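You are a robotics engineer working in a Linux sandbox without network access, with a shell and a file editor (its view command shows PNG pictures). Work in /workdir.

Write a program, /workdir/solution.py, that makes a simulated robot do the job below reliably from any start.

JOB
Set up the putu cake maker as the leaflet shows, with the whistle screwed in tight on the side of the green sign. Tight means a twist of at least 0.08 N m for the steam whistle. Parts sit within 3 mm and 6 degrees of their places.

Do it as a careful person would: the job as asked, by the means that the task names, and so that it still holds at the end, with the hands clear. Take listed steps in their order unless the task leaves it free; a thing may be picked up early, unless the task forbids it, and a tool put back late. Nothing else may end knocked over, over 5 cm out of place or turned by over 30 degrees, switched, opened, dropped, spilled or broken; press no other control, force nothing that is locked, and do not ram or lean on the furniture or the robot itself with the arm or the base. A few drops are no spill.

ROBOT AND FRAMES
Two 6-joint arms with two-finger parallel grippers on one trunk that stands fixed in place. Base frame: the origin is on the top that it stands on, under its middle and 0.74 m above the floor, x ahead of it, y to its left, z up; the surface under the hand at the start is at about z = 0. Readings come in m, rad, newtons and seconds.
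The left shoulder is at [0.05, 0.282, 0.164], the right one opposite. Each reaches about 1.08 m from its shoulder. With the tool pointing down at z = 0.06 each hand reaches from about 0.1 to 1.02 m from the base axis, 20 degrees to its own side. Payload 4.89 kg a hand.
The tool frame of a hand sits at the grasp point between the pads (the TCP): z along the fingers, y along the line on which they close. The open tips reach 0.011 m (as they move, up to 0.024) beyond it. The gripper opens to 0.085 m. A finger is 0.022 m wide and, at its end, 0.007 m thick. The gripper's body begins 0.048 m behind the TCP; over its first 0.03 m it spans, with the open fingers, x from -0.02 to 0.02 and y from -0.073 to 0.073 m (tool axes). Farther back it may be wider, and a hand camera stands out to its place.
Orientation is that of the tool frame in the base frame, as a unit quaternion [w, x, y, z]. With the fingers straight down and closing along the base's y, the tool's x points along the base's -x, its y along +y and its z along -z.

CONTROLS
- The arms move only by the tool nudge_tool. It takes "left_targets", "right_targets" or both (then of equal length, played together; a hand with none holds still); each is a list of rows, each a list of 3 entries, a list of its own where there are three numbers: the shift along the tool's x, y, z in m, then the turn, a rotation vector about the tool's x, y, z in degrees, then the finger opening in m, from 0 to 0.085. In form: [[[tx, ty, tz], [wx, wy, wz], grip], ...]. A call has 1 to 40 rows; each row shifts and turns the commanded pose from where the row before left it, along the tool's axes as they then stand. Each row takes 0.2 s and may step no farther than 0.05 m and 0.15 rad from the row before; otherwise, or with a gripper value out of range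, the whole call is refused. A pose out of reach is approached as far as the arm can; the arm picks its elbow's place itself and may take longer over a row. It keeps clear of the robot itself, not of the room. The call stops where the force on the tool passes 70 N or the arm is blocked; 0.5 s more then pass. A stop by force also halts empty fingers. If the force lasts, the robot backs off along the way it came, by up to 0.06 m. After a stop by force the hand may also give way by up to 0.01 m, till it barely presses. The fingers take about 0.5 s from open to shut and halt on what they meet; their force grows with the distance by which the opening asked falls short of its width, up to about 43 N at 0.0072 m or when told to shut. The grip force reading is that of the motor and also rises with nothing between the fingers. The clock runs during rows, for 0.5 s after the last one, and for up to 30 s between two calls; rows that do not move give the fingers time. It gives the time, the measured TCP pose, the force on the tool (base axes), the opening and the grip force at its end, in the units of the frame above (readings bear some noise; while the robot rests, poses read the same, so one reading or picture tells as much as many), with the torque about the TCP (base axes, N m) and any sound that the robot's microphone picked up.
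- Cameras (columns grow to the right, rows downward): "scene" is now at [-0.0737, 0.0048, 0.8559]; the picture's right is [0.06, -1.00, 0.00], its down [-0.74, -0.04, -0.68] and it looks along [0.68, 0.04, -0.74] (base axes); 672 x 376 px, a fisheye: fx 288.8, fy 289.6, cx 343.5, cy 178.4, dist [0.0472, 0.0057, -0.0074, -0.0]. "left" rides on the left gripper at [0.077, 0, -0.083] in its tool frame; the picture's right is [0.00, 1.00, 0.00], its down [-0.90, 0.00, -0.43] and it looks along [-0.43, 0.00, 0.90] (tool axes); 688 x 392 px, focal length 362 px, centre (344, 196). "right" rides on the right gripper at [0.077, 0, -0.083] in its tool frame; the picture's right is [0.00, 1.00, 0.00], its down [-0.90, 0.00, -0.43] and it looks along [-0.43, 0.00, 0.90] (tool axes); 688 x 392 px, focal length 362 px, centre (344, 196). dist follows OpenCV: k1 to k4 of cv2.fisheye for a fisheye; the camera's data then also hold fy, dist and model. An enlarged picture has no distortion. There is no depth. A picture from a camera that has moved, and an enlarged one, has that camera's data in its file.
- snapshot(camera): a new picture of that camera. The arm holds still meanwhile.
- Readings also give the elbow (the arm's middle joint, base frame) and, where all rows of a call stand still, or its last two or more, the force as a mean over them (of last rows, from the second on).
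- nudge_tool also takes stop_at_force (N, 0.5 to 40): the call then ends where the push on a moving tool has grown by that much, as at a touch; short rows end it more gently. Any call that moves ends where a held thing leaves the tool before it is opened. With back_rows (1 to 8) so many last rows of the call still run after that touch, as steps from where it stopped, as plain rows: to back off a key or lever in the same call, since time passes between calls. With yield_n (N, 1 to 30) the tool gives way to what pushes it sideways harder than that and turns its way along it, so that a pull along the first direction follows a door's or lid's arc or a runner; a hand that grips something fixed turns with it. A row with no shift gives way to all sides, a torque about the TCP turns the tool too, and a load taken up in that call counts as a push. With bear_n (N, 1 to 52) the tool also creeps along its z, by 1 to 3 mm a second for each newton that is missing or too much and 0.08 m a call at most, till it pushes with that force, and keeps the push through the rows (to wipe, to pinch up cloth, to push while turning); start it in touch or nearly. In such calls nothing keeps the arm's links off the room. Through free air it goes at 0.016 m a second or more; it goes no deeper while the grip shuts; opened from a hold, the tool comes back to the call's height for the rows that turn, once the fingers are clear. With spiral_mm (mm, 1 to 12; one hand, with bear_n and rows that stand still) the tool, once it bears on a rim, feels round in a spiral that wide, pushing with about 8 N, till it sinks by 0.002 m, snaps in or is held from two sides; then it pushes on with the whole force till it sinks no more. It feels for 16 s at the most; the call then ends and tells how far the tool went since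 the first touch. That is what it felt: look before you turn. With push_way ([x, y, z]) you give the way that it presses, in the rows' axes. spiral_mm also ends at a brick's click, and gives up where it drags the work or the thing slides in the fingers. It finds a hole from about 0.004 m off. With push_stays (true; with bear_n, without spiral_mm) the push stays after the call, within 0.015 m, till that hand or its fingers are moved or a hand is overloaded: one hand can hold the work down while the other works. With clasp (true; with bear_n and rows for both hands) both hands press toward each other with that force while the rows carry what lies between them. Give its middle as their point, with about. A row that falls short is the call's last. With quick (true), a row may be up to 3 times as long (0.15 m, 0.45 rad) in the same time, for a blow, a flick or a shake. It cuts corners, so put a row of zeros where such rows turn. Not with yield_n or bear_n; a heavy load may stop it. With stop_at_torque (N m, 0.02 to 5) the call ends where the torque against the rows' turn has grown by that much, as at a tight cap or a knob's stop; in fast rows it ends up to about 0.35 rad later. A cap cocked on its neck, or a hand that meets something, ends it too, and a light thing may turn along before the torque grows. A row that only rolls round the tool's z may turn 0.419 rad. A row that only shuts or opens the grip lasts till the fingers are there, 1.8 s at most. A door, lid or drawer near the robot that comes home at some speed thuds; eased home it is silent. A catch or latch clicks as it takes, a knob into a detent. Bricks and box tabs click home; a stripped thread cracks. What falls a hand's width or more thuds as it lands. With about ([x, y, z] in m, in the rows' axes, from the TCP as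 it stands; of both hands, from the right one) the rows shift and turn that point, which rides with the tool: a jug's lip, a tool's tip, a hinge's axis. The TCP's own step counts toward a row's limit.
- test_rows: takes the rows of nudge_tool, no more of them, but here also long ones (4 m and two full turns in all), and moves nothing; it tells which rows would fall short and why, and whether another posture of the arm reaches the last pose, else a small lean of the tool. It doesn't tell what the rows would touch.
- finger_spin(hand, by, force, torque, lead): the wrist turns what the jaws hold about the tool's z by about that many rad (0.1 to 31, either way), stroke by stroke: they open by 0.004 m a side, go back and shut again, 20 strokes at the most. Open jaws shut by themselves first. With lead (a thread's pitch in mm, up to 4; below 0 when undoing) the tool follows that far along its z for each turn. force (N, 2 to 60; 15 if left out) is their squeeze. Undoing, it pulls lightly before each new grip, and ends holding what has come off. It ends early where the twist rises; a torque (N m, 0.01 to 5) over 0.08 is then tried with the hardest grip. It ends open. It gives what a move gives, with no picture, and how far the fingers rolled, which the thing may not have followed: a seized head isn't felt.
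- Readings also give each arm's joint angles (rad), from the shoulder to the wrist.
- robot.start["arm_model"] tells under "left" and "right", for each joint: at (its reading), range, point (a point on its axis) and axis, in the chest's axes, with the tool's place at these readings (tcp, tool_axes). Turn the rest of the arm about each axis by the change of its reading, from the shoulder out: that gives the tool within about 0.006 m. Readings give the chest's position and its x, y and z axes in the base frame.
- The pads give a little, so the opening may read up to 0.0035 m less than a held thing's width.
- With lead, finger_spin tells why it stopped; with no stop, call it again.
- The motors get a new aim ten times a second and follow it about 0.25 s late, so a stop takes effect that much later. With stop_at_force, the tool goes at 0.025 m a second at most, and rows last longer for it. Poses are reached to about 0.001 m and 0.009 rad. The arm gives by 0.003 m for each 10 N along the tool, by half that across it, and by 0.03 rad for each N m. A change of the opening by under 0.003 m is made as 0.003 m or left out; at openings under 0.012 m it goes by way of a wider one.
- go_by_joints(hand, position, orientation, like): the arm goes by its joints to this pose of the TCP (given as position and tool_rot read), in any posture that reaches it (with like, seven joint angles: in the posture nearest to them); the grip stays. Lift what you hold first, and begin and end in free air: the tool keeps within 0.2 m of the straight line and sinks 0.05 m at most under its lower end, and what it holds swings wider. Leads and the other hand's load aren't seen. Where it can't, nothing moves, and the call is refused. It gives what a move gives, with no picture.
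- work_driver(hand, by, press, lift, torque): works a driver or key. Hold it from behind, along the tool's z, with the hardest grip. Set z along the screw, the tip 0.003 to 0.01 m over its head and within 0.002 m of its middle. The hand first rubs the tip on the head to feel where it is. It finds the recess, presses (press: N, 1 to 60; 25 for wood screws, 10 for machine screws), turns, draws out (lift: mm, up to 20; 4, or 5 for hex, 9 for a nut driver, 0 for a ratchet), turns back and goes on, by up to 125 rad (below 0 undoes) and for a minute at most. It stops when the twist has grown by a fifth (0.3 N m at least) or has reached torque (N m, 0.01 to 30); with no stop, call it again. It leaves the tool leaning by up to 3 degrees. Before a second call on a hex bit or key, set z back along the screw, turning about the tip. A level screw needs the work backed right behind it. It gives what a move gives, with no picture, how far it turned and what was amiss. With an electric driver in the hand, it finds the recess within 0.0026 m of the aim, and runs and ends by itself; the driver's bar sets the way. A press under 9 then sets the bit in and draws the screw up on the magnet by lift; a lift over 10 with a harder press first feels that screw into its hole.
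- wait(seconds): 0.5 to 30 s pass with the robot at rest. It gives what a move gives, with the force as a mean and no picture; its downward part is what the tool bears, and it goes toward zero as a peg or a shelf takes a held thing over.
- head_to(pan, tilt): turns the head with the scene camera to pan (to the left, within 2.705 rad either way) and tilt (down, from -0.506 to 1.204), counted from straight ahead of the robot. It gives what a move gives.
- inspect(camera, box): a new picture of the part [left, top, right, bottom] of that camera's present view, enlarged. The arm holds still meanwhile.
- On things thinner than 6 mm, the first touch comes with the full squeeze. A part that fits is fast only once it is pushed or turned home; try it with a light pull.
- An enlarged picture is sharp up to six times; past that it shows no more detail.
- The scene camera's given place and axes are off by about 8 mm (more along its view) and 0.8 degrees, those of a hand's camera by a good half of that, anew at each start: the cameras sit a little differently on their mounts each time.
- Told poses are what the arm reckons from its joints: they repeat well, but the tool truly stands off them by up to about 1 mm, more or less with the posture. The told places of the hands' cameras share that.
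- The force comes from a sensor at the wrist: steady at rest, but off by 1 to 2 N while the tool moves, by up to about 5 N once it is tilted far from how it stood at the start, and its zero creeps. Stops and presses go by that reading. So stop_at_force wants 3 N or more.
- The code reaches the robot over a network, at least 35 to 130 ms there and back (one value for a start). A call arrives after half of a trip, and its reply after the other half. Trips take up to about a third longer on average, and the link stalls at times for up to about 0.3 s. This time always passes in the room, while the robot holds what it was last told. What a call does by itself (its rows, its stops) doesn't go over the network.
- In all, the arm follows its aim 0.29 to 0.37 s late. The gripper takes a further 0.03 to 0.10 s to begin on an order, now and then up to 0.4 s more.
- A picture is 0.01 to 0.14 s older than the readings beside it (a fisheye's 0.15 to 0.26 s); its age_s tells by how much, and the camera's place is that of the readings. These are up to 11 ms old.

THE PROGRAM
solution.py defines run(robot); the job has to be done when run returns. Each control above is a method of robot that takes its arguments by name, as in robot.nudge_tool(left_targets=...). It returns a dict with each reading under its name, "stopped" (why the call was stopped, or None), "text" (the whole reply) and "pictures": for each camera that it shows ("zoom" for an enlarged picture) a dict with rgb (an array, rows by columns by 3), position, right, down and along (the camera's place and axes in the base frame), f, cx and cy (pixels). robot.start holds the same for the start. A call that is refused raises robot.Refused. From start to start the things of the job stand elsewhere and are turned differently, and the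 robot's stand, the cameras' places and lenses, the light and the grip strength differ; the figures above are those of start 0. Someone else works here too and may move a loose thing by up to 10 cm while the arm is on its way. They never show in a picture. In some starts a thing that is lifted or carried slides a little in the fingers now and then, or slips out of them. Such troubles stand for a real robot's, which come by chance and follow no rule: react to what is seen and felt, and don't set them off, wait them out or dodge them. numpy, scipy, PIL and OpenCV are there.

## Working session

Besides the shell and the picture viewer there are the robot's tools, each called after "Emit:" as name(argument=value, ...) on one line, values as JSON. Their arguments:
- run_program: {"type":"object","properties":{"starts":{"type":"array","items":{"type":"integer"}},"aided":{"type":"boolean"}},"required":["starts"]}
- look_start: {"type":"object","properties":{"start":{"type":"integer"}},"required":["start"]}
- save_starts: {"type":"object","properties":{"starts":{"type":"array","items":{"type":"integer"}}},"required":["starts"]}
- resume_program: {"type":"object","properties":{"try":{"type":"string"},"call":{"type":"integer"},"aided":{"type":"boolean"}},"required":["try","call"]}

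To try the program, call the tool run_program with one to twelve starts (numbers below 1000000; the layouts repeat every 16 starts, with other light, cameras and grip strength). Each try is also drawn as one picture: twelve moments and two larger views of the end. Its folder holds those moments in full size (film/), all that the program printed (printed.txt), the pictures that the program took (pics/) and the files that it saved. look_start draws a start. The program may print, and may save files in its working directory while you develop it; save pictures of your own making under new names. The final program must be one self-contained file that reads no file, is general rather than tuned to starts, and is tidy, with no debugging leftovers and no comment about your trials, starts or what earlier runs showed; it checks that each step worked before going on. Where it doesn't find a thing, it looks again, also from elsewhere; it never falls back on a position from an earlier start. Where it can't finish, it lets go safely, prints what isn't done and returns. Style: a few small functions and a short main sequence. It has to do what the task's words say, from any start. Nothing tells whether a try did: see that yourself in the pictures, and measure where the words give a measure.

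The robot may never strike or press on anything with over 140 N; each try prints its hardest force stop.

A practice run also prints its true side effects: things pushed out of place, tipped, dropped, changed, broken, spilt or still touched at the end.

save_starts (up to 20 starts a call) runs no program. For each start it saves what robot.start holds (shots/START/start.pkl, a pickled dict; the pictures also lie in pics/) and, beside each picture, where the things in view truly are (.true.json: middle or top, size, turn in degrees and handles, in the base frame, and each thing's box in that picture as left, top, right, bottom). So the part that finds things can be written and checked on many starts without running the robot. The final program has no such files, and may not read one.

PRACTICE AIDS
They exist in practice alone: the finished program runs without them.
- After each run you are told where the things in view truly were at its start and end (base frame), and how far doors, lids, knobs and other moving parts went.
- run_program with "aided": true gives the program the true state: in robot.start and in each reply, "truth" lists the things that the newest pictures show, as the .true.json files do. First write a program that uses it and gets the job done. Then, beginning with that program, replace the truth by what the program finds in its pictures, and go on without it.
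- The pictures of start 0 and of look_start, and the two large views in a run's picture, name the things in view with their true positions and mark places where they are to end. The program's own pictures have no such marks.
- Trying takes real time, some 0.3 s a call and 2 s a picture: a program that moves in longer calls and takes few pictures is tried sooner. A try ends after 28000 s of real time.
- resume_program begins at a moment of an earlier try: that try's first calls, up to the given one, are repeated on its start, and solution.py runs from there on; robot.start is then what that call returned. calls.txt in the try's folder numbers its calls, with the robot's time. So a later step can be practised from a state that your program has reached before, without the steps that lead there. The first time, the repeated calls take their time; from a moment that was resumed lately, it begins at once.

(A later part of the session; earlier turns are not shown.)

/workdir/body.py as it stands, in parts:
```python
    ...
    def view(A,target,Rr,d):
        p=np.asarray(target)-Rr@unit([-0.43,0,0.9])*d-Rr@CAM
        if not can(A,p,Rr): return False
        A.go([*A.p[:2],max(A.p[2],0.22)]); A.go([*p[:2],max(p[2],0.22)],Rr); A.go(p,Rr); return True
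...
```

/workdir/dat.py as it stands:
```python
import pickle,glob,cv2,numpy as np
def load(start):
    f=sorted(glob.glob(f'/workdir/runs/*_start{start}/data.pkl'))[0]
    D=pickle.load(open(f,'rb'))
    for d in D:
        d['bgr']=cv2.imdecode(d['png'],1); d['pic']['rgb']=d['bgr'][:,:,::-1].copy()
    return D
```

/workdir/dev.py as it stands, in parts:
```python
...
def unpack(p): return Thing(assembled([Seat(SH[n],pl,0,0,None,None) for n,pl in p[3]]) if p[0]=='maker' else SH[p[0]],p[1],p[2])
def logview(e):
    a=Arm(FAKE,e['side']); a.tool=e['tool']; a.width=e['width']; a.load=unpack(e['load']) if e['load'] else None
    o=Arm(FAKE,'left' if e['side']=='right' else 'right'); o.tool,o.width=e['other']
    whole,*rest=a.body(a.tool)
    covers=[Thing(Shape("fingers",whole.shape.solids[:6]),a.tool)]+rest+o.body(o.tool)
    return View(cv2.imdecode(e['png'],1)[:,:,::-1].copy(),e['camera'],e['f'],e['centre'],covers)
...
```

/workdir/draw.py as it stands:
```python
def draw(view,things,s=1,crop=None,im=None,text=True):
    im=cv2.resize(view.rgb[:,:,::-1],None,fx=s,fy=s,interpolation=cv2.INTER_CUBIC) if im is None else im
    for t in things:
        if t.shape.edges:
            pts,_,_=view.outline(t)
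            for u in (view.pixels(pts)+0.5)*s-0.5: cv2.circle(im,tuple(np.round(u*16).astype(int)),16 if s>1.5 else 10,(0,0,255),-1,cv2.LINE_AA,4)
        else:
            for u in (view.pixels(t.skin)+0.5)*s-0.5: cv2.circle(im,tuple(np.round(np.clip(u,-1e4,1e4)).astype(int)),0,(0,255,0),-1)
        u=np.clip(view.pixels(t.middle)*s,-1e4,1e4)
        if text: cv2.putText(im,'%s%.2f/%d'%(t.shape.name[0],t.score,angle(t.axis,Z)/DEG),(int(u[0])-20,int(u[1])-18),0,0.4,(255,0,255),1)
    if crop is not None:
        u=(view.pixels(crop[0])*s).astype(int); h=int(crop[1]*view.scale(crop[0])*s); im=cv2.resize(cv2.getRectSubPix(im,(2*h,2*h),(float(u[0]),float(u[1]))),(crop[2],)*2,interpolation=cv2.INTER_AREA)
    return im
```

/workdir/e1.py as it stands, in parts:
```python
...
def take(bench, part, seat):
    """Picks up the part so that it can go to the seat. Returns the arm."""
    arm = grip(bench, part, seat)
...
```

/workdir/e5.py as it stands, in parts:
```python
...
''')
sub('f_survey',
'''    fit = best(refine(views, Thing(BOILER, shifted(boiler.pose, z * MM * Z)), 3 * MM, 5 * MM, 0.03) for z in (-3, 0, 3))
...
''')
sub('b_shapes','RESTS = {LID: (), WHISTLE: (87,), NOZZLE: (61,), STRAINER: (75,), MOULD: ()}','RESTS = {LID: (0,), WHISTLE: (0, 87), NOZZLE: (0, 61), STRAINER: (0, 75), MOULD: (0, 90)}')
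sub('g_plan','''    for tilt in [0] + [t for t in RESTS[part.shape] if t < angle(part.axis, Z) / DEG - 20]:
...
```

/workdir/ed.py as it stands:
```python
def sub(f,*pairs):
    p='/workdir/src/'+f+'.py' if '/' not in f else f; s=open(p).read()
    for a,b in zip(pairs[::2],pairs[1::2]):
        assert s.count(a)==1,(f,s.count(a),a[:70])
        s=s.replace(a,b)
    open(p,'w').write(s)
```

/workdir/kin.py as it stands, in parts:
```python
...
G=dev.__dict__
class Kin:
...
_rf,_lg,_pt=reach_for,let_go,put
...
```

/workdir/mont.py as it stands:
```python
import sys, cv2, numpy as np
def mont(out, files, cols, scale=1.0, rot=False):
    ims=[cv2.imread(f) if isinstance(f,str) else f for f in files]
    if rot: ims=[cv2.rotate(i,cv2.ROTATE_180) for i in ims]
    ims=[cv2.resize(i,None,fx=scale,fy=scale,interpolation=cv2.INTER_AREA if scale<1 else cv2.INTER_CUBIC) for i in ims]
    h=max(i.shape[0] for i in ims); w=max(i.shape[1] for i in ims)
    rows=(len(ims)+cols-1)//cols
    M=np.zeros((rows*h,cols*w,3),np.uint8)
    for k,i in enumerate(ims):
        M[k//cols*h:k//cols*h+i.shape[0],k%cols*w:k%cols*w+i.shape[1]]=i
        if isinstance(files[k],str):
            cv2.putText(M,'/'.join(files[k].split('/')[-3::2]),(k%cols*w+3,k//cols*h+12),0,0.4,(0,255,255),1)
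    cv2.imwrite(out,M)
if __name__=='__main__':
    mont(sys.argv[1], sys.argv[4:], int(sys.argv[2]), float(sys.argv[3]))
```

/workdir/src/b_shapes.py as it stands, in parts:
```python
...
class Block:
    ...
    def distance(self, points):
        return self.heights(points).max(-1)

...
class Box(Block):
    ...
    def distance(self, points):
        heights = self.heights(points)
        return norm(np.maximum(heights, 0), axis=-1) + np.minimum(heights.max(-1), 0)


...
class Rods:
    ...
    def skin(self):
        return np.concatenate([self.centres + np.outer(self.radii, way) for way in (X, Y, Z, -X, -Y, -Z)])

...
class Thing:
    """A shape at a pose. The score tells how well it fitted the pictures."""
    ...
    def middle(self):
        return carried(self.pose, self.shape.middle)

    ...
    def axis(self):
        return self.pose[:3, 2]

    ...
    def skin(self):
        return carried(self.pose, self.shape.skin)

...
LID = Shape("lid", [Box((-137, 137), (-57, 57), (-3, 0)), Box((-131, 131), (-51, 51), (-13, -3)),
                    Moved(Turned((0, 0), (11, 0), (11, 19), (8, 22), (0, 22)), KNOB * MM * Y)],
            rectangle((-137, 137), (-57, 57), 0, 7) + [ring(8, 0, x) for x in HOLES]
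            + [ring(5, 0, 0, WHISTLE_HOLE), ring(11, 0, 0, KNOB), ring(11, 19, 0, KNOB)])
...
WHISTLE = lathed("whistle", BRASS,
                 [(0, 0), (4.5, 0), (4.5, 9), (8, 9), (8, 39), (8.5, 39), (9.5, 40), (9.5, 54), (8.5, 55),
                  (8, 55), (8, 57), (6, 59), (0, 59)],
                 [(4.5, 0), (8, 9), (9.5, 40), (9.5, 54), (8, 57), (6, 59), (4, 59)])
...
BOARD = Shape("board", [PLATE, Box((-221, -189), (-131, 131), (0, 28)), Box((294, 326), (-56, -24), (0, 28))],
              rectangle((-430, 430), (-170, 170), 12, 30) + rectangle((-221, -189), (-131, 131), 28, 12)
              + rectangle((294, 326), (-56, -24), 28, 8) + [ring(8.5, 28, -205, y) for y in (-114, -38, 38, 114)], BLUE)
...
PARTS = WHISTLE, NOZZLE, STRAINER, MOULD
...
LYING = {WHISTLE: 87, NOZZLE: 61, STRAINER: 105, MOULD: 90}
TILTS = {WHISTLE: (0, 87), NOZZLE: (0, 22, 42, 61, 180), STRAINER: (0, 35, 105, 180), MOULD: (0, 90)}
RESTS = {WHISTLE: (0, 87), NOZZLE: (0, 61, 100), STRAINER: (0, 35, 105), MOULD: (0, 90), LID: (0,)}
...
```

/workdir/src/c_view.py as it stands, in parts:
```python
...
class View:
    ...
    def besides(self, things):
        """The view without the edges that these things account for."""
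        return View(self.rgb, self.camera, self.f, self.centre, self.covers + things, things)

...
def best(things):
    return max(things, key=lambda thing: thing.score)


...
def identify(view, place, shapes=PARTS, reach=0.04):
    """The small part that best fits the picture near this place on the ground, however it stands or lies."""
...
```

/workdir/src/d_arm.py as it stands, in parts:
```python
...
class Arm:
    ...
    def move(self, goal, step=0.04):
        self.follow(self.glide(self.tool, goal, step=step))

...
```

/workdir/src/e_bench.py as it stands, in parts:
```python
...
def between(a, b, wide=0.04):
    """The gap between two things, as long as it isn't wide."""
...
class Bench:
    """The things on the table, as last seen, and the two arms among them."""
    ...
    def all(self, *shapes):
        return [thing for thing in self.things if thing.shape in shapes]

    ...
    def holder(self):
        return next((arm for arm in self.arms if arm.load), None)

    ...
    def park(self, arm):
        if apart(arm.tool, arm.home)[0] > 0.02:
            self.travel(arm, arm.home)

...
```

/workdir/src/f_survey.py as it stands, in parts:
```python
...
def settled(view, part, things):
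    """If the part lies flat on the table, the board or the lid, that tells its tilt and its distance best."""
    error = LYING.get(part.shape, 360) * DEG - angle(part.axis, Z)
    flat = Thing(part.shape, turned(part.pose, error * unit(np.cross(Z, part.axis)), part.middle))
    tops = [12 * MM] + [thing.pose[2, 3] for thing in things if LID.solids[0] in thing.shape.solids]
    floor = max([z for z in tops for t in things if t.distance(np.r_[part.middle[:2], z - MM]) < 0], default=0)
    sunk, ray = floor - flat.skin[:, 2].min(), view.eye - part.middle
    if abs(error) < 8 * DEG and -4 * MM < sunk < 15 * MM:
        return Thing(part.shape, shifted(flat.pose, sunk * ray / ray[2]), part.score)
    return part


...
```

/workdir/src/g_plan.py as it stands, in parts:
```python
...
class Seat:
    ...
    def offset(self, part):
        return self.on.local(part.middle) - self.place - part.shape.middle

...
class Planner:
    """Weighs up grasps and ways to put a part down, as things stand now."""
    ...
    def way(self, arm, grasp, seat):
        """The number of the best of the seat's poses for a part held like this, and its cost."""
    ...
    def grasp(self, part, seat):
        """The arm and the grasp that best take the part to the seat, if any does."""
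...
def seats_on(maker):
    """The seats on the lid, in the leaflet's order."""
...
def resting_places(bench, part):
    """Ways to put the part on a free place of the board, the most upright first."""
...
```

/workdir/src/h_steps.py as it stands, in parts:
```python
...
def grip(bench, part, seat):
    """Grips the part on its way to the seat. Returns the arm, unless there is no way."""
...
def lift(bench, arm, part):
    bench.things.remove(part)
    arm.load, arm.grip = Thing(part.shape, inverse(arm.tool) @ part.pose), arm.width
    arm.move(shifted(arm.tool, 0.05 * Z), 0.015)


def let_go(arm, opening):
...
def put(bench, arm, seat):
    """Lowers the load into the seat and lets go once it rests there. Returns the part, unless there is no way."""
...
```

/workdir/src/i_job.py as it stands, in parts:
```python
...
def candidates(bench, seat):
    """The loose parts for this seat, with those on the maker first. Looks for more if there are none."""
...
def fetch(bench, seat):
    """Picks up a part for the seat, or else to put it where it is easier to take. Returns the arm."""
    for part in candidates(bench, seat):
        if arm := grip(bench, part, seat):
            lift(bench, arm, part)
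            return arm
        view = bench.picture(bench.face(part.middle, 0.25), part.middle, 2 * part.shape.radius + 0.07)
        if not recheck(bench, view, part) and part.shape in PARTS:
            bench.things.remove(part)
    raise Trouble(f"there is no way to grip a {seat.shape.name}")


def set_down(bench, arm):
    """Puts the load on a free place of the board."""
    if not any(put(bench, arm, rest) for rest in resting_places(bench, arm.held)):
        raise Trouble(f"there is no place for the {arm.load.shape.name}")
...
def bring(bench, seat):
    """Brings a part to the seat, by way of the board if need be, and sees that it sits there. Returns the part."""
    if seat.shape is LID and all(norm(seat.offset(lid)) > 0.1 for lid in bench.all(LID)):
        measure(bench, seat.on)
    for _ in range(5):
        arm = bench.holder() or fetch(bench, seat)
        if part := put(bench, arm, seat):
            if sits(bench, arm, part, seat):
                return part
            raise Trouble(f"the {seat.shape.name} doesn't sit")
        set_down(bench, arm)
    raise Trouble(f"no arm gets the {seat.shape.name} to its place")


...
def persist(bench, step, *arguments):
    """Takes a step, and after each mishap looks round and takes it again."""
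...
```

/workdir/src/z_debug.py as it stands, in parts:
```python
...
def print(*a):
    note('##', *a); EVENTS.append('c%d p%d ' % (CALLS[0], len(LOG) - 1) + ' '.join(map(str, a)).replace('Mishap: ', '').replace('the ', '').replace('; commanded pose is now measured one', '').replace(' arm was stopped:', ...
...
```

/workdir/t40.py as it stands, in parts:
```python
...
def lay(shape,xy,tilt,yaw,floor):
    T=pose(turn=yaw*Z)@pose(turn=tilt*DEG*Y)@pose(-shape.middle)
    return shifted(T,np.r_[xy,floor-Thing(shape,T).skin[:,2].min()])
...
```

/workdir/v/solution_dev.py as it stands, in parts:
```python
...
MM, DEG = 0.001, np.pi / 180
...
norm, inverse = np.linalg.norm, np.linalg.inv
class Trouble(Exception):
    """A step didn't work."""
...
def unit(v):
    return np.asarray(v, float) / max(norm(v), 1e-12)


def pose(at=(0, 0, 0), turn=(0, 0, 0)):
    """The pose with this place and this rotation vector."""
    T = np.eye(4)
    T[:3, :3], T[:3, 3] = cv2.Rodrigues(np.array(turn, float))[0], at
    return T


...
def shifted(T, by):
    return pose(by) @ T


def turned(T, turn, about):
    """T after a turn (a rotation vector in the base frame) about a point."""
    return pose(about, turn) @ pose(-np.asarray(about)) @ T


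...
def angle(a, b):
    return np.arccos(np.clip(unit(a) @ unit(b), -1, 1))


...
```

View /workdir/v/a.png

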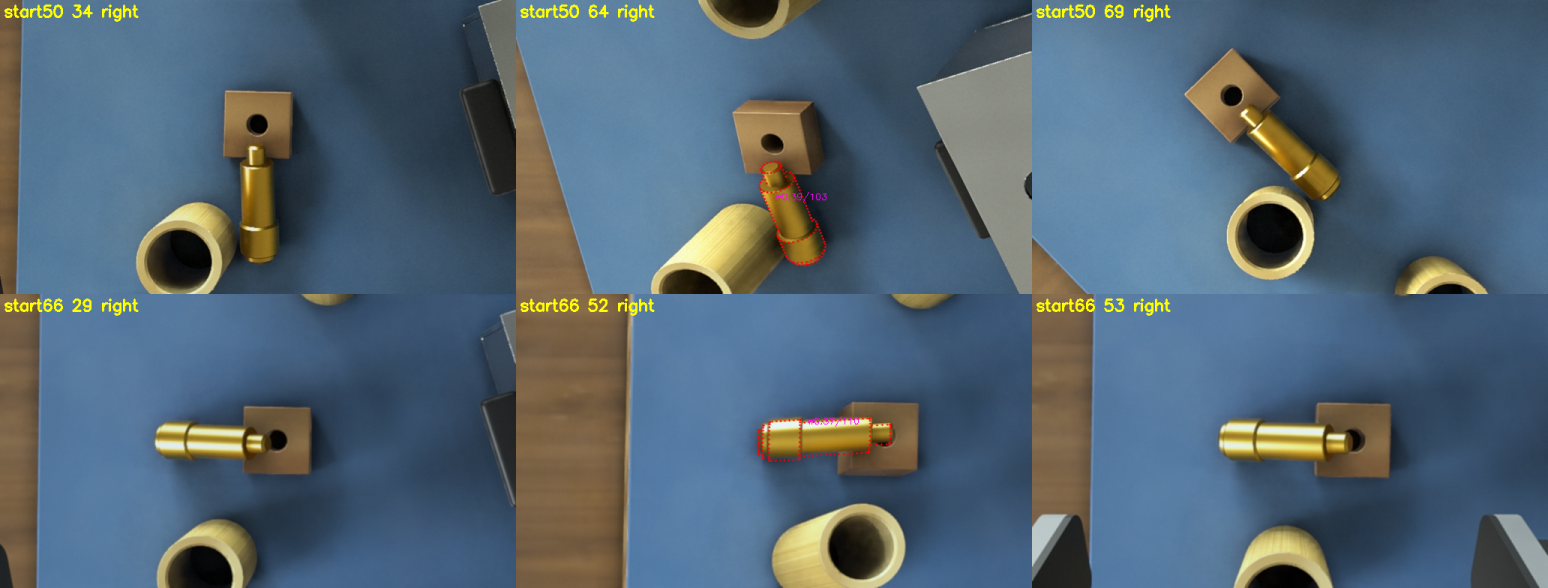

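```bash
cd /workdir && cp -r src old/src_ctx9a && python3 - <<'E'
from ed import sub
sub('f_survey','''    """If the part lies flat on the table, the board or the lid, that tells its tilt and its distance best."""
    error = LYING.get(part.shape, 360) * DEG - angle(part.axis, Z)
    flat = Thing(part.shape, turned(part.pose, error * unit(np.cross(Z, part.axis)), part.middle))
    tops = [12 * MM] + [thing.pose[2, 3] for thing in things if LID.solids[0] in thing.shape.solids]
    floor = max([z for z in tops for t in things if t.distance(np.r_[part.middle[:2], z - MM]) < 0], default=0)
    sunk, ray = floor - flat.skin[:, 2].min(), view.eye - part.middle
    if abs(error) < 8 * DEG and -4 * MM < sunk < 15 * MM:
        return Thing(part.shape, shifted(flat.pose, sunk * ray / ray[2]), part.score)
    return part
''','''    """A fallen part rests on the table, the board or the lid. That tells its distance best, and its tilt if flat."""
    error = LYING.get(part.shape, 360) * DEG - angle(part.axis, Z)
    flat, ray = abs(error) < 8 * DEG, view.eye - part.middle
    lying = Thing(part.shape, turned(part.pose, flat * error * unit(np.cross(Z, part.axis)), part.middle))
    foot = part.middle if flat else min(part.skin, key=lambda point: point[2])
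    tops = [12 * MM] + [thing.pose[2, 3] for thing in things if LID.solids[0] in thing.shape.solids]
    floor = max([z for z in tops for t in things if t.distance(np.r_[foot[:2], z - MM]) < 0], default=0)
    sunk = floor - lying.skin[:, 2].min()
    if part.axis[2] < 0.7 and -4 * MM < sunk < 15 * MM:
        return Thing(part.shape, shifted(lying.pose, sunk * ray / ray[2]), part.score)
    return part
''')
sub('b_shapes','TILTS = {WHISTLE: (0, 87),','TILTS = {WHISTLE: (0, 87, 110),')
E
cat > t45.py <<'E'
import sys,re
from dev import *
for run in sys.argv[1:]:
    L=pickle.load(open(f'runs/{run}/log.pkl','rb'))
    for l in open(f'runs/{run}/log.txt'):
        m=re.match(r'c\d+ t\d+ p(\d+) identify \[(.*?)\] -> (\w+) \[(.*?)\] tilt (\d+).*score ([\d.]+)',l)
        if not m or int(m[1])<26: continue
        e=L[int(m[1])]; place=np.array(m[2].split(),float)*MM
        if e['size']!=0.14: continue
        w=[t for t in e['truth'] or [] if 'whistle' in t['name']]
        things=[unpack(p) for p in e['things'] if p[0]!='whistle']
        v=logview(e); t0=time.time()
        part=settled(v,identify(v.besides(things),place),things)
        solid=[t for t in things if t.shape is not BOARD or part.axis[2]<.9]
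        gap=min(between(part,t) for t in solid)
        print(run,m[1],part.shape.name,(part.middle*1e3).round(1),'tilt %.0f score %.2f gap %.1f'%(angle(part.axis,Z)/DEG,part.score,gap*1e3),'was',m[3],m[5],m[6],'true',w and (w[0]['centre'],w[0]['tilt']),'%.1fs'%(time.time()-t0),flush=True)
E
(OMP_NUM_THREADS=1 python3 t45.py 033_start50 > v/o1.txt &  OMP_NUM_THREADS=1 python3 t45.py 033_start66 > v/o2.txt; wait); cut -c1-170 v/o1.txt v/o2.txt
```

```text
033_start50 34 whistle [ 328.8 -412.1   27.7] tilt 106 score 0.34 gap -0.0 was whistle 100 0.32 true ([0.327, -0.412, 0.027], 104) 1.6s
033_start50 35 whistle [ 328.8 -412.2   27.6] tilt 105 score 0.34 gap -0.0 was whistle 101 0.33 true ([0.327, -0.412, 0.027], 104) 1.6s
033_start50 38 whistle [ 327.7 -411.4   27. ] tilt 104 score 0.30 gap -0.5 was whistle 89 0.20 true ([0.327, -0.412, 0.027], 104) 1.7s
033_start50 39 whistle [ 327.7 -411.3   27.4] tilt 105 score 0.28 gap -0.5 was whistle 98 0.29 true ([0.327, -0.412, 0.027], 104) 1.5s
033_start50 40 strainer [393.   98.1  23.6] tilt 8 score 0.06 gap 11.3 was strainer 8 0.04 true ([0.327, -0.412, 0.027], 104) 1.7s
033_start50 42 whistle [ 279.8 -385.4   41. ] tilt 5 score 0.10 gap 40.0 was whistle 4 0.10 true ([0.327, -0.412, 0.027], 104) 1.4s
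033_start50 43 nozzle [207.4 -54.9 105.3] tilt 61 score 0.09 gap 0.3 was whistle 89 0.08 true ([0.327, -0.412, 0.027], 104) 1.7s
033_start50 46 whistle [ 328.2 -412.1   27.7] tilt 105 score 0.28 gap -0.1 was whistle 92 0.33 true ([0.327, -0.412, 0.027], 104) 1.5s
033_start50 47 whistle [ 328.1 -412.1   27.7] tilt 106 score 0.31 gap -0.1 was whistle 92 0.34 true ([0.327, -0.412, 0.027], 104) 1.6s
033_start50 52 whistle [ 328.  -412.    27.7] tilt 106 score 0.35 gap -0.3 was whistle 86 0.27 true ([0.327, -0.412, 0.027], 104) 1.5s
033_start50 53 whistle [ 328.1 -412.1   27.6] tilt 105 score 0.39 gap -0.2 was whistle 89 0.30 true ([0.327, -0.412, 0.027], 104) 1.6s
033_start50 55 whistle [ 327.9 -411.3   28.2] tilt 107 score 0.38 gap -0.4 was whistle 3 0.12 true ([0.327, -0.412, 0.027], 104) 1.8s
033_start50 56 whistle [ 327.5 -411.2   30.1] tilt 112 score 0.36 gap -0.0 was whistle 107 0.34 true ([0.327, -0.412, 0.027], 104) 1.6s
033_start50 59 nozzle [168.  -63.9 110.7] tilt 6 score 0.03 gap 0.8 was whistle 90 0.12 true ([0.327, -0.412, 0.027], 104) 1.8s
033_start50 60 whistle [232.5  92.6  25.3] tilt 99 score 0.25 gap -11.4 was whistle 99 0.25 true ([0.327, -0.412, 0.027], 104) 1.8s
033_start50 62 strainer [ 295.5 -423.1   27.5] tilt 105 score 0.22 gap -12.9 was strainer 113 0.21 true ([0.327, -0.412, 0.027], 104) 1.7s
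033_start50 64 whistle [ 328.6 -411.7   27.3] tilt 105 score 0.39 gap -0.0 was whistle 104 0.39 true ([0.327, -0.412, 0.027], 104) 1.6s
033_start50 65 whistle [235.2  91.8  24. ] tilt 78 score 0.18 gap -9.2 was whistle 78 0.18 true ([0.327, -0.412, 0.027], 104) 1.7s
033_start50 69 whistle [ 328.5 -412.7   27.7] tilt 106 score 0.30 gap -0.0 was whistle 102 0.30 true ([0.327, -0.412, 0.027], 104) 1.6s
033_start50 70 whistle [ 328.4 -412.6   27.3] tilt 104 score 0.28 gap -0.0 was whistle 3 0.07 true ([0.327, -0.412, 0.027], 104) 1.5s
033_start50 75 whistle [ 329.4 -412.1   26.2] tilt 102 score 0.35 gap -0.3 was whistle 99 0.33 true ([0.327, -0.412, 0.027], 104) 1.7s
033_start50 76 whistle [ 328.6 -411.9   27.4] tilt 105 score 0.32 gap -0.0 was whistle 2 0.07 true ([0.327, -0.412, 0.027], 104) 1.5s
033_start50 81 whistle [ 327.9 -412.1   27.1] tilt 104 score 0.27 gap -0.3 was whistle 1 0.08 true ([0.327, -0.412, 0.027], 104) 1.5s
033_start50 86 whistle [ 327.7 -412.2   27.8] tilt 106 score 0.27 gap -0.6 was strainer 107 0.07 true ([0.327, -0.412, 0.027], 104) 1.5s
033_start50 91 whistle [ 327.7 -413.1   27.1] tilt 104 score 0.29 gap -0.5 was whistle 1 0.07 true ([0.327, -0.412, 0.027], 104) 1.5s
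033_start50 96 whistle [ 328.5 -412.1   27.7] tilt 105 score 0.28 gap -0.0 was whistle 100 0.32 true ([0.327, -0.412, 0.027], 104) 1.5s
033_start50 97 whistle [ 328.5 -412.1   27.7] tilt 105 score 0.26 gap -0.0 was whistle 90 0.14 true ([0.327, -0.412, 0.027], 104) 1.5s
033_start50 102 whistle [ 329.5 -412.6   26.3] tilt 102 score 0.36 gap -0.0 was whistle 102 0.35 true ([0.327, -0.412, 0.027], 104) 1.7s
033_start50 103 whistle [ 329.  -412.5   27.7] tilt 105 score 0.35 gap -0.0 was whistle 3 0.09 true ([0.327, -0.412, 0.027], 104) 1.7s
033_start66 29 whistle [ 289.6 -442.    30.5] tilt 114 score 0.28 gap -0.0 was whistle 113 0.29 true ([0.29, -0.443, 0.03], 114) 1.5s
033_start66 30 whistle [ 289.6 -442.    30.3] tilt 113 score 0.28 gap -0.0 was whistle 111 0.26 true ([0.29, -0.443, 0.03], 114) 1.7s
033_start66 33 whistle [ 289.4 -442.3   29.9] tilt 112 score 0.37 gap -0.0 was whistle 104 0.25 true ([0.29, -0.443, 0.03], 114) 1.6s
033_start66 35 nozzle [206.1 -40.9 110.1] tilt 3 score 0.02 gap 0.4 was nozzle 3 0.02 true ([0.29, -0.443, 0.03], 114) 1.7s
033_start66 38 whistle [ 290.4 -442.3   30.4] tilt 113 score 0.26 gap -0.0 was whistle 79 0.15 true ([0.29, -0.443, 0.03], 114) 1.5s
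033_start66 39 whistle [ 290.2 -442.3   30.4] tilt 113 score 0.26 gap -0.0 was whistle 78 0.12 true ([0.29, -0.443, 0.03], 114) 1.5s
033_start66 43 whistle [ 290.  -442.4   30. ] tilt 112 score 0.29 gap -0.0 was strainer 101 0.17 true ([0.29, -0.443, 0.03], 114) 1.5s
033_start66 44 whistle [ 289.7 -442.2   31.2] tilt 116 score 0.28 gap -0.0 was strainer 101 0.14 true ([0.29, -0.443, 0.03], 114) 1.6s
033_start66 46 whistle [ 290.7 -443.3   30.5] tilt 114 score 0.31 gap -0.0 was mould 90 0.21 true ([0.29, -0.443, 0.03], 114) 1.5s
033_start66 47 whistle [ 290.2 -443.4   29.6] tilt 111 score 0.30 gap -0.0 was whistle 90 0.16 true ([0.29, -0.443, 0.03], 114) 1.5s
033_start66 50 strainer [222.4  94.   27.5] tilt 105 score 0.15 gap -13.1 was strainer 105 0.16 true ([0.29, -0.443, 0.03], 114) 1.7s
033_start66 52 whistle [ 291.3 -442.5   29.7] tilt 111 score 0.36 gap -0.8 was whistle 111 0.37 true ([0.29, -0.443, 0.03], 114) 1.7s
033_start66 56 whistle [ 289.9 -443.    29.8] tilt 112 score 0.27 gap -0.0 was whistle 82 0.18 true ([0.29, -0.443, 0.03], 114) 1.5s
033_start66 62 whistle [ 289.9 -442.8   30.1] tilt 112 score 0.27 gap -0.0 was whistle 8 0.11 true ([0.29, -0.443, 0.03], 114) 1.5s
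033_start66 63 whistle [ 289.8 -442.8   30. ] tilt 112 score 0.29 gap -0.0 was whistle 88 0.20 true ([0.29, -0.443, 0.03], 114) 1.6s
033_start66 66 whistle [ 290.7 -442.5   30.2] tilt 113 score 0.34 gap -0.0 was whistle 3 0.11 true ([0.29, -0.443, 0.03], 114) 1.6s
033_start66 68 nozzle [208.6 -53.9 105.2] tilt 61 score 0.08 gap 0.3 was nozzle 4 0.02 true ([0.29, -0.443, 0.03], 114) 1.6s
033_start66 71 whistle [ 289.8 -442.6   30.5] tilt 114 score 0.26 gap -0.0 was whistle 2 0.07 true ([0.29, -0.443, 0.03], 114) 1.5s
033_start66 72 whistle [ 289.5 -442.6   30.4] tilt 113 score 0.25 gap -0.0 was strainer 4 0.07 true ([0.29, -0.443, 0.03], 114) 1.5s
033_start66 77 whistle [ 290.  -441.8   30.1] tilt 112 score 0.29 gap -0.0 was whistle 89 0.16 true ([0.29, -0.443, 0.03], 114) 1.5s
033_start66 78 whistle [ 290.2 -441.8   29.8] tilt 111 score 0.32 gap -0.5 was whistle 1 0.08 true ([0.29, -0.443, 0.03], 114) 1.8s
033_start66 82 mould [235.9 101.8  31. ] tilt 90 score 0.17 gap -13.4 was mould 86 0.17 true ([0.29, -0.443, 0.03], 114) 1.7s
033_start66 84 whistle [ 291.5 -443.2   30.7] tilt 114 score 0.33 gap -0.0 was whistle 111 0.33 true ([0.29, -0.443, 0.03], 114) 1.7s
033_start66 85 whistle [ 291.  -443.1   28.6] tilt 108 score 0.37 gap -2.0 was whistle 111 0.35 true ([0.29, -0.443, 0.03], 114) 1.8s
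033_start66 87 whistle [ 290.2 -441.8   30.1] tilt 113 score 0.35 gap -0.0 was whistle 7 0.10 true ([0.29, -0.443, 0.03], 114) 1.7s
033_start66 89 strainer [219.8 106.4  23.1] tilt 1 score 0.06 gap 11.4 was strainer 1 0.06 true ([0.29, -0.443, 0.03], 114) 1.7s
033_start66 92 whistle [ 292.5 -442.8   12.5] tilt 107 score 0.32 gap -10.3 was whistle 1 0.12 true ([0.29, -0.443, 0.03], 114) 1.8s
033_start66 93 whistle [ 290.  -442.2   30.7] tilt 114 score 0.30 gap -0.0 was strainer 106 0.12 true ([0.29, -0.443, 0.03], 114) 1.7s
033_start66 95 nozzle [693.5 -59.8  32.1] tilt 39 score 0.17 gap -10.3 was nozzle 39 0.17 true ([0.29, -0.443, 0.03], 114) 1.6s
033_start66 99 mould [174.4 355.1  33.2] tilt 87 score 0.10 gap 0.5 was mould 86 0.11 true ([0.29, -0.443, 0.03], 114) 1.5s
033_start66 101 whistle [ 290.4 -442.7   30.2] tilt 113 score 0.26 gap -0.0 was strainer 101 0.14 true ([0.29, -0.443, 0.03], 114) 1.5s
033_start66 102 whistle [ 290.5 -442.8   30.1] tilt 112 score 0.26 gap -0.0 was strainer 103 0.13 true ([0.29, -0.443, 0.03], 114) 1.8s
033_start66 107 whistle [ 289.8 -442.6   30.3] tilt 113 score 0.33 gap -0.0 was strainer 104 0.16 true ([0.29, -0.443, 0.03], 114) 1.5s
033_start66 108 whistle [ 290.  -442.5   29.6] tilt 111 score 0.34 gap -0.5 was whistle 112 0.35 true ([0.29, -0.443, 0.03], 114) 1.8s
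```

```bash
cd /workdir && cat kin.py | head -60; cat t40.py; cat > t46.py <<'E'
from kin import *
import kin
from t40 import worst
for run,i,s in (('033_start50',64,2),('033_start66',33,2)):
    e=pickle.load(open(f'runs/{run}/log.pkl','rb'))[i]
    r=Kin(s); b=Bench(r)
    for arm in b.arms: arm.move(shifted(arm.tool,(arm.home[2,3]-0.08-arm.tool[2,3])*Z))
    for arm in b.arms: b.park(arm)
    things=[unpack(p) for p in e['things'] if p[0]!='whistle']; v=logview(e)
    b.things=things; b.maker=[t for t in things if t.shape.name=='maker'][0]
    w=settled(v,identify(v.besides(things),np.array([.31,-.42,.013])),things); b.things.append(w); print(w.middle,angle(w.axis,Z)/DEG)
    P=Planner(b,w); t0=time.time()
    for seat in [seats_on(b.maker)[0],*resting_places(b,w)]:
        g=P.grasp(w,seat); print(seat.place, g and (g[0].side,g[1].width,g[1].cost,(g[1].pose[:3,3]*1e3).round(),angle((w.pose@g[1].pose)[:3,2],-Z)/DEG), time.time()-t0)
E
OMP_NUM_THREADS=1 python3 t46.py
```

```text
# kinematics-only dry run of the planner on true layouts:  kin.py layout...
import sys
from t2 import *
import dev
G=dev.__dict__
class Kin:
    Refused=RuntimeError
    def __init__(s,start):
        s.start=pickle.load(open(f'/workdir/shots/{start}/start.pkl','rb')); s.r=dict(s.start); s.t=0; s.bench=None; s.calls=0
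    def test_rows(s,**k): return {'text':'every row is in reach'}
    def finger_spin(s,**k): return dict(s.r,stopped='torque asked for')
    def nudge_tool(s,**k):
        s.calls+=1
        for side in ('left','right'):
            rows=k.get(side+'_targets')
            if not rows: continue
            w,*xyz=s.r[side+'_tool_rot']; T=pose(s.r[side+'_position'],Rotation.from_quat([*xyz,w]).as_rotvec())
            for a,b,g in rows:
                assert norm(a)<=0.05 and norm(b)*DEG<=0.15,(a,b)
                T=T@pose(a,np.array(b)*DEG); s.t+=0.2
            x,y,z,w=Rotation.from_matrix(T[:3,:3]).as_quat()
            s.r[side+'_position']=T[:3,3]; s.r[side+'_tool_rot']=[w,x,y,z]; s.r[side+'_grip_width']=g if g>0 else s.gw
            s.t+=0.5
        return dict(s.r,stopped='touch' if k.get('stop_at_force')==4 else None)
def world(s):
    rng=np.random.default_rng(s); out=[]
    for t in truth(s):
        th=truthpose(t)
        if th is None: continue
        if t['tilt']>2:
            if th.shape in PARTS: th.pose=turned(th.pose,level(rng.uniform(0,7))*t['tilt']*DEG,th.middle)
            else:
                c=[turned(th.pose,sg*th.pose[:3,1]*t['tilt']*DEG,th.middle) for sg in (1,-1)]
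                th.pose=min(c,key=lambda P:P[0,2]*(-1 if th.shape is LID else 1))
        out.append(th)
    if not any(t.shape is BOARD for t in out): out.append(Thing(BOARD,pose((0.35,-0.128,0),-np.pi/2*Z)))
    if not any(t.shape is LEAFLET for t in out): out.append(Thing(LEAFLET,pose((0.635,0.11,0),-np.pi/2*Z)))
    for sh,n in ((WHISTLE,1),(MOULD,4),(NOZZLE,4),(STRAINER,4)):
        for i in range(n-sum(t.shape is sh for t in out)): out.append(Thing(sh,pose((0.31,-0.44,0.019) if sh is WHISTLE else (0.3+.08*i,-0.52 if sh is MOULD else 0.33,0.012))))
    return out
def dry(s):
    r=Kin(s); b=Bench(r); WHY[0]=0
    for arm in b.arms:
        arm.move(shifted(arm.tool,(arm.home[2,3]-0.08-arm.tool[2,3])*Z))
    for arm in b.arms: b.park(arm)
    b.things=world(s); b.maker,=b.all(BOILER)
    G['recheck']=lambda *a,**k: True; G['check_load']=lambda *a: None; G['scan']=G['turn_to_sign']=G['measure']=G['sight']=G['look_again']=lambda *a: None; b.picture=lambda *a: None
    def rf(bench,part,choose):
        arm,g=_rf(bench,part,choose)
        if not arm: return arm,g
        r.gw=g.width
        out.append('%s%s(%d/%d)'%(part.shape.name[0],arm.side[0].upper(),angle(part.axis,Z)/DEG,angle(arm.tool[:3,2],-Z)/DEG)); return arm,g
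    def lg(arm,o): out.append('>%d'%(angle(arm.tool[:3,2],-Z)/DEG)); _lg(arm,o)
    def pt(bench,arm,seat):
        if not seat.depth: out.append('REST')
        return _pt(bench,arm,seat)
    G['reach_for']=rf; G['let_go']=lg; G['put']=pt; out=[]; t0=time.time(); G['print']=lambda *a: out.append('['+a[0][8:]+']') if out[-1][1:-1]!=a[0][8:] else None
    G['sits']=lambda bench,arm,part,seat: norm(seat.offset(part))<.01 and (part.score>0 or len(bench.filled)==12 or arm.width<.07)
    try:
        set_up(b)
from kin import *
import kin
def lay(shape,xy,tilt,yaw,floor):
    T=pose(turn=yaw*Z)@pose(turn=tilt*DEG*Y)@pose(-shape.middle)
    return shifted(T,np.r_[xy,floor-Thing(shape,T).skin[:,2].min()])
def worst(a,obs,T,op,load=None):
    links,roll=a.posture(T)
    if links is None: return (-99,'reach')
    bur=a.burden(T,op,load)
    c=[(round(((t.distance(links.centres)-links.radii).min()*20-.12)*1e3,1),'link%d-'%(t.distance(links.centres)-links.radii).argmin()+t.shape.name) for t in obs+[MAST,TABLE]]+[(round(between(x,o)*1e3,1),x.shape.name+'-'+o.shape.name) for x in bur for o in obs+[MAST,TABLE]]
    return min(c)+(round(roll,1),)
if __name__=='__main__':
    r=Kin(2); b=Bench(r); b.things=[t for t in world(2) if t.shape not in (WHISTLE,NOZZLE,STRAINER,LID)]
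    w=Thing(STRAINER,lay(STRAINER,(.4,-.05),180,0,.012),1); b.things.append(w); P=Planner(b,w)
    print(sorted({(round(g.width*1e3),round(angle(g.pose[:3,2],-Z)/DEG),round(g.cost,1)) for g in grasps(STRAINER)}))
    for g in grasps(STRAINER):
        T=w.pose@g.pose
        if 55<angle(T[:3,2],-Z)/DEG<72 and g.cost<.3 and round(heading(T[:3,2])/DEG)%90==0:
            print(round(heading(T[:3,2])/DEG),g.width,'camera up' if T[2,0]>0 else 'camera down',[worst(a,P.obstacles[a],T,g.width+ROOM) for a in b.arms])
[ 0.32866988 -0.41173999  0.02730721] 104.51797438866943
[ 0.    -0.04  -0.009] None 1.1886117458343506
[-0.06   0.06   0.012] None 1.199453592300415
[-0.06   0.06   0.012] None 5.050715446472168
[-0.06   0.06   0.012] None 5.288798809051514
[ 0.28955683 -0.44176051  0.03001331] 112.17002012073976
[ 0.    -0.04  -0.009] None 0.7452006340026855
[-0.06   0.06   0.012] ('right', 0.019, 1.4285714285714286, array([-18.,   0.,  57.]), np.float64(52.17239775827958)) 1.4488892555236816
[-0.06   0.06   0.012] ('right', 0.019, 1.4285714285714286, array([-20.,   0.,  52.]), np.float64(37.17348682216444)) 2.6710288524627686
[-0.06   0.06   0.012] ('right', 0.019, 1.4285714285714286, array([-20.,   0.,  52.]), np.float64(37.17348682216444)) 4.734671115875244
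```

```bash
cd /workdir && python3 - <<'E'
from ed import sub
sub('i_job','''    """Picks up a part for the seat, or else to put it where it is easier to take. Returns the arm."""
    for part in candidates(bench, seat):
        if arm := grip(bench, part, seat):
            lift(bench, arm, part)
            return arm
''','''    """Picks up a part for the seat, or else a neighbour that is in the fingers' way. Returns the arm."""
    for part in (parts := candidates(bench, seat)):
        if arm := grip(bench, part, seat):
            return lift(bench, arm, part)
''','''            bench.things.remove(part)
    raise Trouble(f"there is no way to grip a {seat.shape.name}")
''','''            bench.things.remove(part)
    for other in bench.all(*PARTS):
        if other not in parts and any(between(other, part) < 0.02 for part in bench.all(seat.shape)):
            if arm := grip(bench, other, next(resting_places(bench, other))):
                return lift(bench, arm, other)
    raise Trouble(f"there is no way to grip a {seat.shape.name}")
''','''        if part := put(bench, arm, seat):
            if sits''','''        if arm.load.shape is seat.shape and (part := put(bench, arm, seat)):
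            if sits''','''    for _ in range(5):
        arm = bench.holder()''','''    for _ in range(6):
        arm = bench.holder()''')
sub('h_steps','''    arm.move(shifted(arm.tool, 0.05 * Z), 0.015)
''','''    arm.move(shifted(arm.tool, 0.05 * Z), 0.015)
    return arm
''')
E
cat > t46.py <<'E'
from kin import *
import kin
from t40 import worst,lay
for run,i,s in (('033_start50',64,2),('033_start66',33,2)):
    e=pickle.load(open(f'runs/{run}/log.pkl','rb'))[i]
    r=Kin(s); b=Bench(r); kin.WHY[0]=1
    for arm in b.arms: arm.move(shifted(arm.tool,(arm.home[2,3]-0.08-arm.tool[2,3])*Z))
    for arm in b.arms: b.park(arm)
    things=[unpack(p) for p in e['things'] if p[0]!='whistle']; v=logview(e)
    b.things=things; b.maker=[t for t in things if t.shape.name=='maker'][0]
    w=settled(v,identify(v.besides(things),np.array([.31,-.42,.013])),things); b.things.append(w); print(w.middle,angle(w.axis,Z)/DEG)
    out=[]
    G['recheck']=lambda *a: True; G['check_load']=G['scan']=G['sight']=G['look_again']=G['screw_in']=lambda *a: None; b.picture=lambda *a: None; G['sits']=lambda bench,arm,part,seat: norm(seat.offset(part))<.01 and (part.score>0 or len(bench.filled)==12 or arm.width<.07)
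    def rf(bench,part,choose):
        arm,g=kin._rf(bench,part,choose)
        if not arm: return arm,g
        r.gw=g.width
        out.append('%s %s(t%d l%d w%d c%.1f)'%(part.shape.name,arm.side[0].upper(),round(angle(part.axis,Z)/DEG),round(angle(arm.tool[:3,2],-Z)/DEG),g.width*1e3,g.cost)); return arm,g
    def lg(arm,o): out.append('>%d'%round(angle(arm.tool[:3,2],-Z)/DEG)); kin._lg(arm,o)
    def pt(bench,arm,seat):
        p=kin._pt(bench,arm,seat)
        if p and not seat.depth: out.append('REST%d'%round(angle(p.axis,Z)/DEG)); p.score=1
        return p
    G['reach_for']=rf; G['let_go']=lg; G['put']=pt; t0=time.time(); G['print']=lambda *a: out.append('['+a[0][8:]+']')
    try: persist(b,fill,seats_on(b.maker)[0])
    except Defeat as e: out.append('FAILED')
    print(' '.join(out),time.time()-t0)
E
OMP_NUM_THREADS=1 python3 t46.py
```

```text
[ 0.32866988 -0.41173999  0.02730721] 104.51797438866943
mould R(t0 l0 w38 c0.0) >0 REST0 whistle R(t105 l15 w19 c0.9) >3 REST87 whistle R(t87 l3 w19 c1.4) >3 REST87 whistle R(t87 l3 w19 c1.4) >3 REST87 whistle R(t87 l3 w19 c1.4) >3 REST87 whistle R(t87 l3 w19 c1.4) >3 REST87 [no arm gets the whistle to its place.] whistle R(t87 l3 w19 c1.4) >3 REST87 whistle R(t87 l3 w19 c1.4) >3 REST87 whistle R(t87 l3 w19 c1.4) >3 REST87 whistle R(t87 l3 w19 c1.4) >3 REST87 whistle R(t87 l3 w19 c1.4) >3 REST87 whistle R(t87 l3 w19 c1.4) >3 REST87 [no arm gets the whistle to its place.] whistle R(t87 l3 w19 c1.4) >3 REST87 whistle R(t87 l3 w19 c1.4) >3 REST87 whistle R(t87 l3 w19 c1.4) >3 REST87 whistle R(t87 l3 w19 c1.4) >3 REST87 whistle R(t87 l3 w19 c1.4) >3 REST87 whistle R(t87 l3 w19 c1.4) >3 REST87 [no arm gets the whistle to its place.] whistle R(t87 l3 w19 c1.4) >3 REST87 whistle L(t87 l3 w19 c1.4) >3 REST87 whistle R(t87 l3 w19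 c1.4) >3 REST87 whistle R(t87 l3 w19 c1.4) >3 REST87 whistle R(t87 l3 w19 c1.4) >3 REST87 whistle R(t87 l3 w19 c1.4) >3 REST87 [no arm gets the whistle to its place.] whistle R(t87 l3 w19 c1.4) >3 REST87 whistle R(t87 l3 w19 c1.4) >3 REST87 whistle R(t87 l3 w19 c1.4) >3 REST87 whistle R(t87 l3 w19 c1.4) >3 REST87 whistle R(t87 l3 w19 c1.4) >3 REST87 whistle L(t87 l3 w19 c1.4) >3 REST87 [no arm gets the whistle to its place.] 99.86466407775879
[ 0.28955683 -0.44176051  0.03001331] 112.17002012073976
whistle R(t112 l52 w19 c1.4) >60 REST0 whistle R(t0 l0 w19 c0.0) >0 2.8917548656463623
```

```bash
cd /workdir && cat > t47.py <<'E'
from kin import *
import kin
from t40 import worst,lay
e=pickle.load(open(f'runs/033_start50/log.pkl','rb'))[64]
r=Kin(2); b=Bench(r)
for arm in b.arms: arm.move(shifted(arm.tool,(arm.home[2,3]-0.08-arm.tool[2,3])*Z))
for arm in b.arms: b.park(arm)
things=[unpack(p) for p in e['things'] if p[0]!='whistle']
b.maker=[t for t in things if t.shape.name=='maker'][0]
print([(t.shape.name,(t.middle*1e3).round()) for t in things])
for xy in ((.41,-.07),(.41,-.15),(.45,-.25)):
  for yaw in range(0,360,45):
    w=Thing(WHISTLE,lay(WHISTLE,xy,87,yaw*DEG,.012),1); b.things=things+[w]; P=Planner(b,w)
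    o=[]
    for seat in [seats_on(b.maker)[0],next(resting_places(b,w))]:
        g=P.grasp(w,seat); o.append(g and (g[0].side,g[1].width,round(g[1].cost,1),round(angle((w.pose@g[1].pose)[:3,2],-Z)/DEG)))
    print(xy,yaw,o,flush=True)
E
OMP_NUM_THREADS=1 python3 t47.py
```

```text
[('board', array([ 335., -103.,   14.])), ('leaflet', array([637., 162., 133.])), ('maker', array([ 250., -168.,   62.])), ('mould', array([ 428., -412.,   42.])), ('mould', array([ 348., -443.,   41.])), ('mould', array([ 205., -388.,   42.])), ('mould', array([ 549., -348.,   19.])), ('strainer', array([367., 138.,  23.])), ('nozzle', array([299., 104.,  32.])), ('strainer', array([232., 268.,  22.])), ('nozzle', array([335., 258.,  32.])), ('strainer', array([301., 188.,  24.])), ('nozzle', array([464., 232.,  30.])), ('strainer', array([494.,  88.,  24.])), ('nozzle', array([175., 117.,  31.]))]
(0.41, -0.07) 0 [('left', 0.019, 1.4, 27), ('right', 0.019, 1.4, 27)]
(0.41, -0.07) 45 [('left', 0.019, 1.4, 42), ('left', 0.019, 1.4, 42)]
(0.41, -0.07) 90 [('left', 0.019, 1.4, 42), ('left', 0.019, 1.4, 42)]
(0.41, -0.07) 135 [('left', 0.019, 1.4, 42), ('left', 0.019, 1.4, 42)]
(0.41, -0.07) 180 [('left', 0.019, 1.4, 27), ('right', 0.019, 1.4, 27)]
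(0.41, -0.07) 225 [('left', 0.019, 1.4, 27), None]
(0.41, -0.07) 270 [('right', 0.019, 1.4, 42), ('right', 0.019, 1.4, 42)]
(0.41, -0.07) 315 [('right', 0.019, 1.4, 42), ('right', 0.019, 1.4, 42)]
(0.41, -0.15) 0 [('right', 0.019, 1.4, 42), ('right', 0.019, 1.4, 42)]
(0.41, -0.15) 45 [('right', 0.019, 1.4, 42), ('right', 0.019, 1.4, 42)]
(0.41, -0.15) 90 [('left', 0.019, 1.4, 42), ('left', 0.019, 1.4, 42)]
(0.41, -0.15) 135 [('right', 0.016, 2.0, 27), ('right', 0.019, 1.4, 27)]
(0.41, -0.15) 180 [('left', 0.019, 1.4, 27), None]
(0.41, -0.15) 225 [('left', 0.019, 1.4, 27), None]
(0.41, -0.15) 270 [('right', 0.019, 1.4, 27), ('right', 0.019, 1.4, 27)]
(0.41, -0.15) 315 [('right', 0.019, 1.4, 42), ('right', 0.019, 1.4, 42)]
(0.45, -0.25) 0 [('right', 0.019, 1.4, 42), ('right', 0.019, 1.4, 42)]
(0.45, -0.25) 45 [('right', 0.019, 1.4, 42), ('right', 0.019, 1.4, 42)]
(0.45, -0.25) 90 [('right', 0.019, 1.4, 42), ('right', 0.019, 1.4, 42)]
(0.45, -0.25) 135 [('right', 0.019, 1.4, 27), ('right', 0.019, 1.4, 27)]
(0.45, -0.25) 180 [('left', 0.019, 1.4, 27), None]
(0.45, -0.25) 225 [('right', 0.016, 2.0, 27), ('right', 0.016, 2.0, 27)]
(0.45, -0.25) 270 [('right', 0.019, 1.4, 42), ('right', 0.019, 1.4, 42)]
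(0.45, -0.25) 315 [('right', 0.019, 1.4, 42), ('right', 0.019, 1.4, 42)]
```

```bash
cd /workdir && sed -i "s/out.append('REST%d'%round(angle(p.axis,Z)\/DEG)); p.score=1/out.append('REST%d %s y%d'%(round(angle(p.axis,Z)\/DEG),(p.middle*1e3).round(),heading(p.axis)\/DEG)); p.score=1/; s/(('033_start50',64,2),('033_start66',33,2))/(('033_start50',64,2),)/" t46.py && OMP_NUM_THREADS=1 python3 t46.py | cut -c1-1500
```

```text
[ 0.32866988 -0.41173999  0.02730721] 104.51797438866943
mould R(t0 l0 w38 c0.0) >0 REST0 [396. -44.  37.] y87 whistle R(t105 l15 w19 c0.9) >3 REST87 [ 395. -124.   16.] y0 whistle R(t87 l3 w19 c1.4) >3 REST87 [ 395. -124.   16.] y0 whistle R(t87 l3 w19 c1.4) >3 REST87 [ 395. -124.   16.] y0 whistle R(t87 l3 w19 c1.4) >3 REST87 [ 395. -124.   16.] y0 whistle R(t87 l3 w19 c1.4) >3 REST87 [ 395. -124.   16.] y0 [no arm gets the whistle to its place.] whistle R(t87 l3 w19 c1.4) >3 REST87 [ 395. -124.   16.] y0 whistle R(t87 l3 w19 c1.4) >3 REST87 [ 395. -124.   16.] y0 whistle R(t87 l3 w19 c1.4) >3 REST87 [ 395. -124.   16.] y0 whistle R(t87 l3 w19 c1.4) >3 REST87 [ 395. -124.   16.] y0 whistle R(t87 l3 w19 c1.4) >3 REST87 [ 395. -124.   16.] y0 whistle R(t87 l3 w19 c1.4) >3 REST87 [ 395. -124.   16.] y0 [no arm gets the whistle to its place.] whistle R(t87 l3 w19 c1.4) >3 REST87 [ 395. -124.   16.] y0 whistle R(t87 l3 w19 c1.4) >3 REST87 [ 395. -124.   16.] y0 whistle R(t87 l3 w19 c1.4) >3 REST87 [ 395. -124.   16.] y0 whistle R(t87 l3 w19 c1.4) >3 REST87 [ 395. -124.   16.] y0 whistle R(t87 l3 w19 c1.4) >3 REST87 [ 395. -124.   16.] y0 whistle R(t87 l3 w19 c1.4) >3 REST87 [ 395. -124.   16.] y0 [no arm gets the whistle to its place.] whistle R(t87 l3 w19 c1.4) >3 REST87 [ 395. -124.   16.] y0 whistle L(t87 l3 w19 c1.4) >3 REST87 [ 395. -124.   16.] y0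 whistle R(t87 l3 w19 c1.4) >3 REST87 [ 395. -124.   16.] y0 whistle R(t87 l3 w19 c1.4) >3 REST87 [ 395. -124.   16.] y0 whistle R(t87 l3 w19 c1.4) >3 REST87 [ 395. -124.   16.] y0 whis
```

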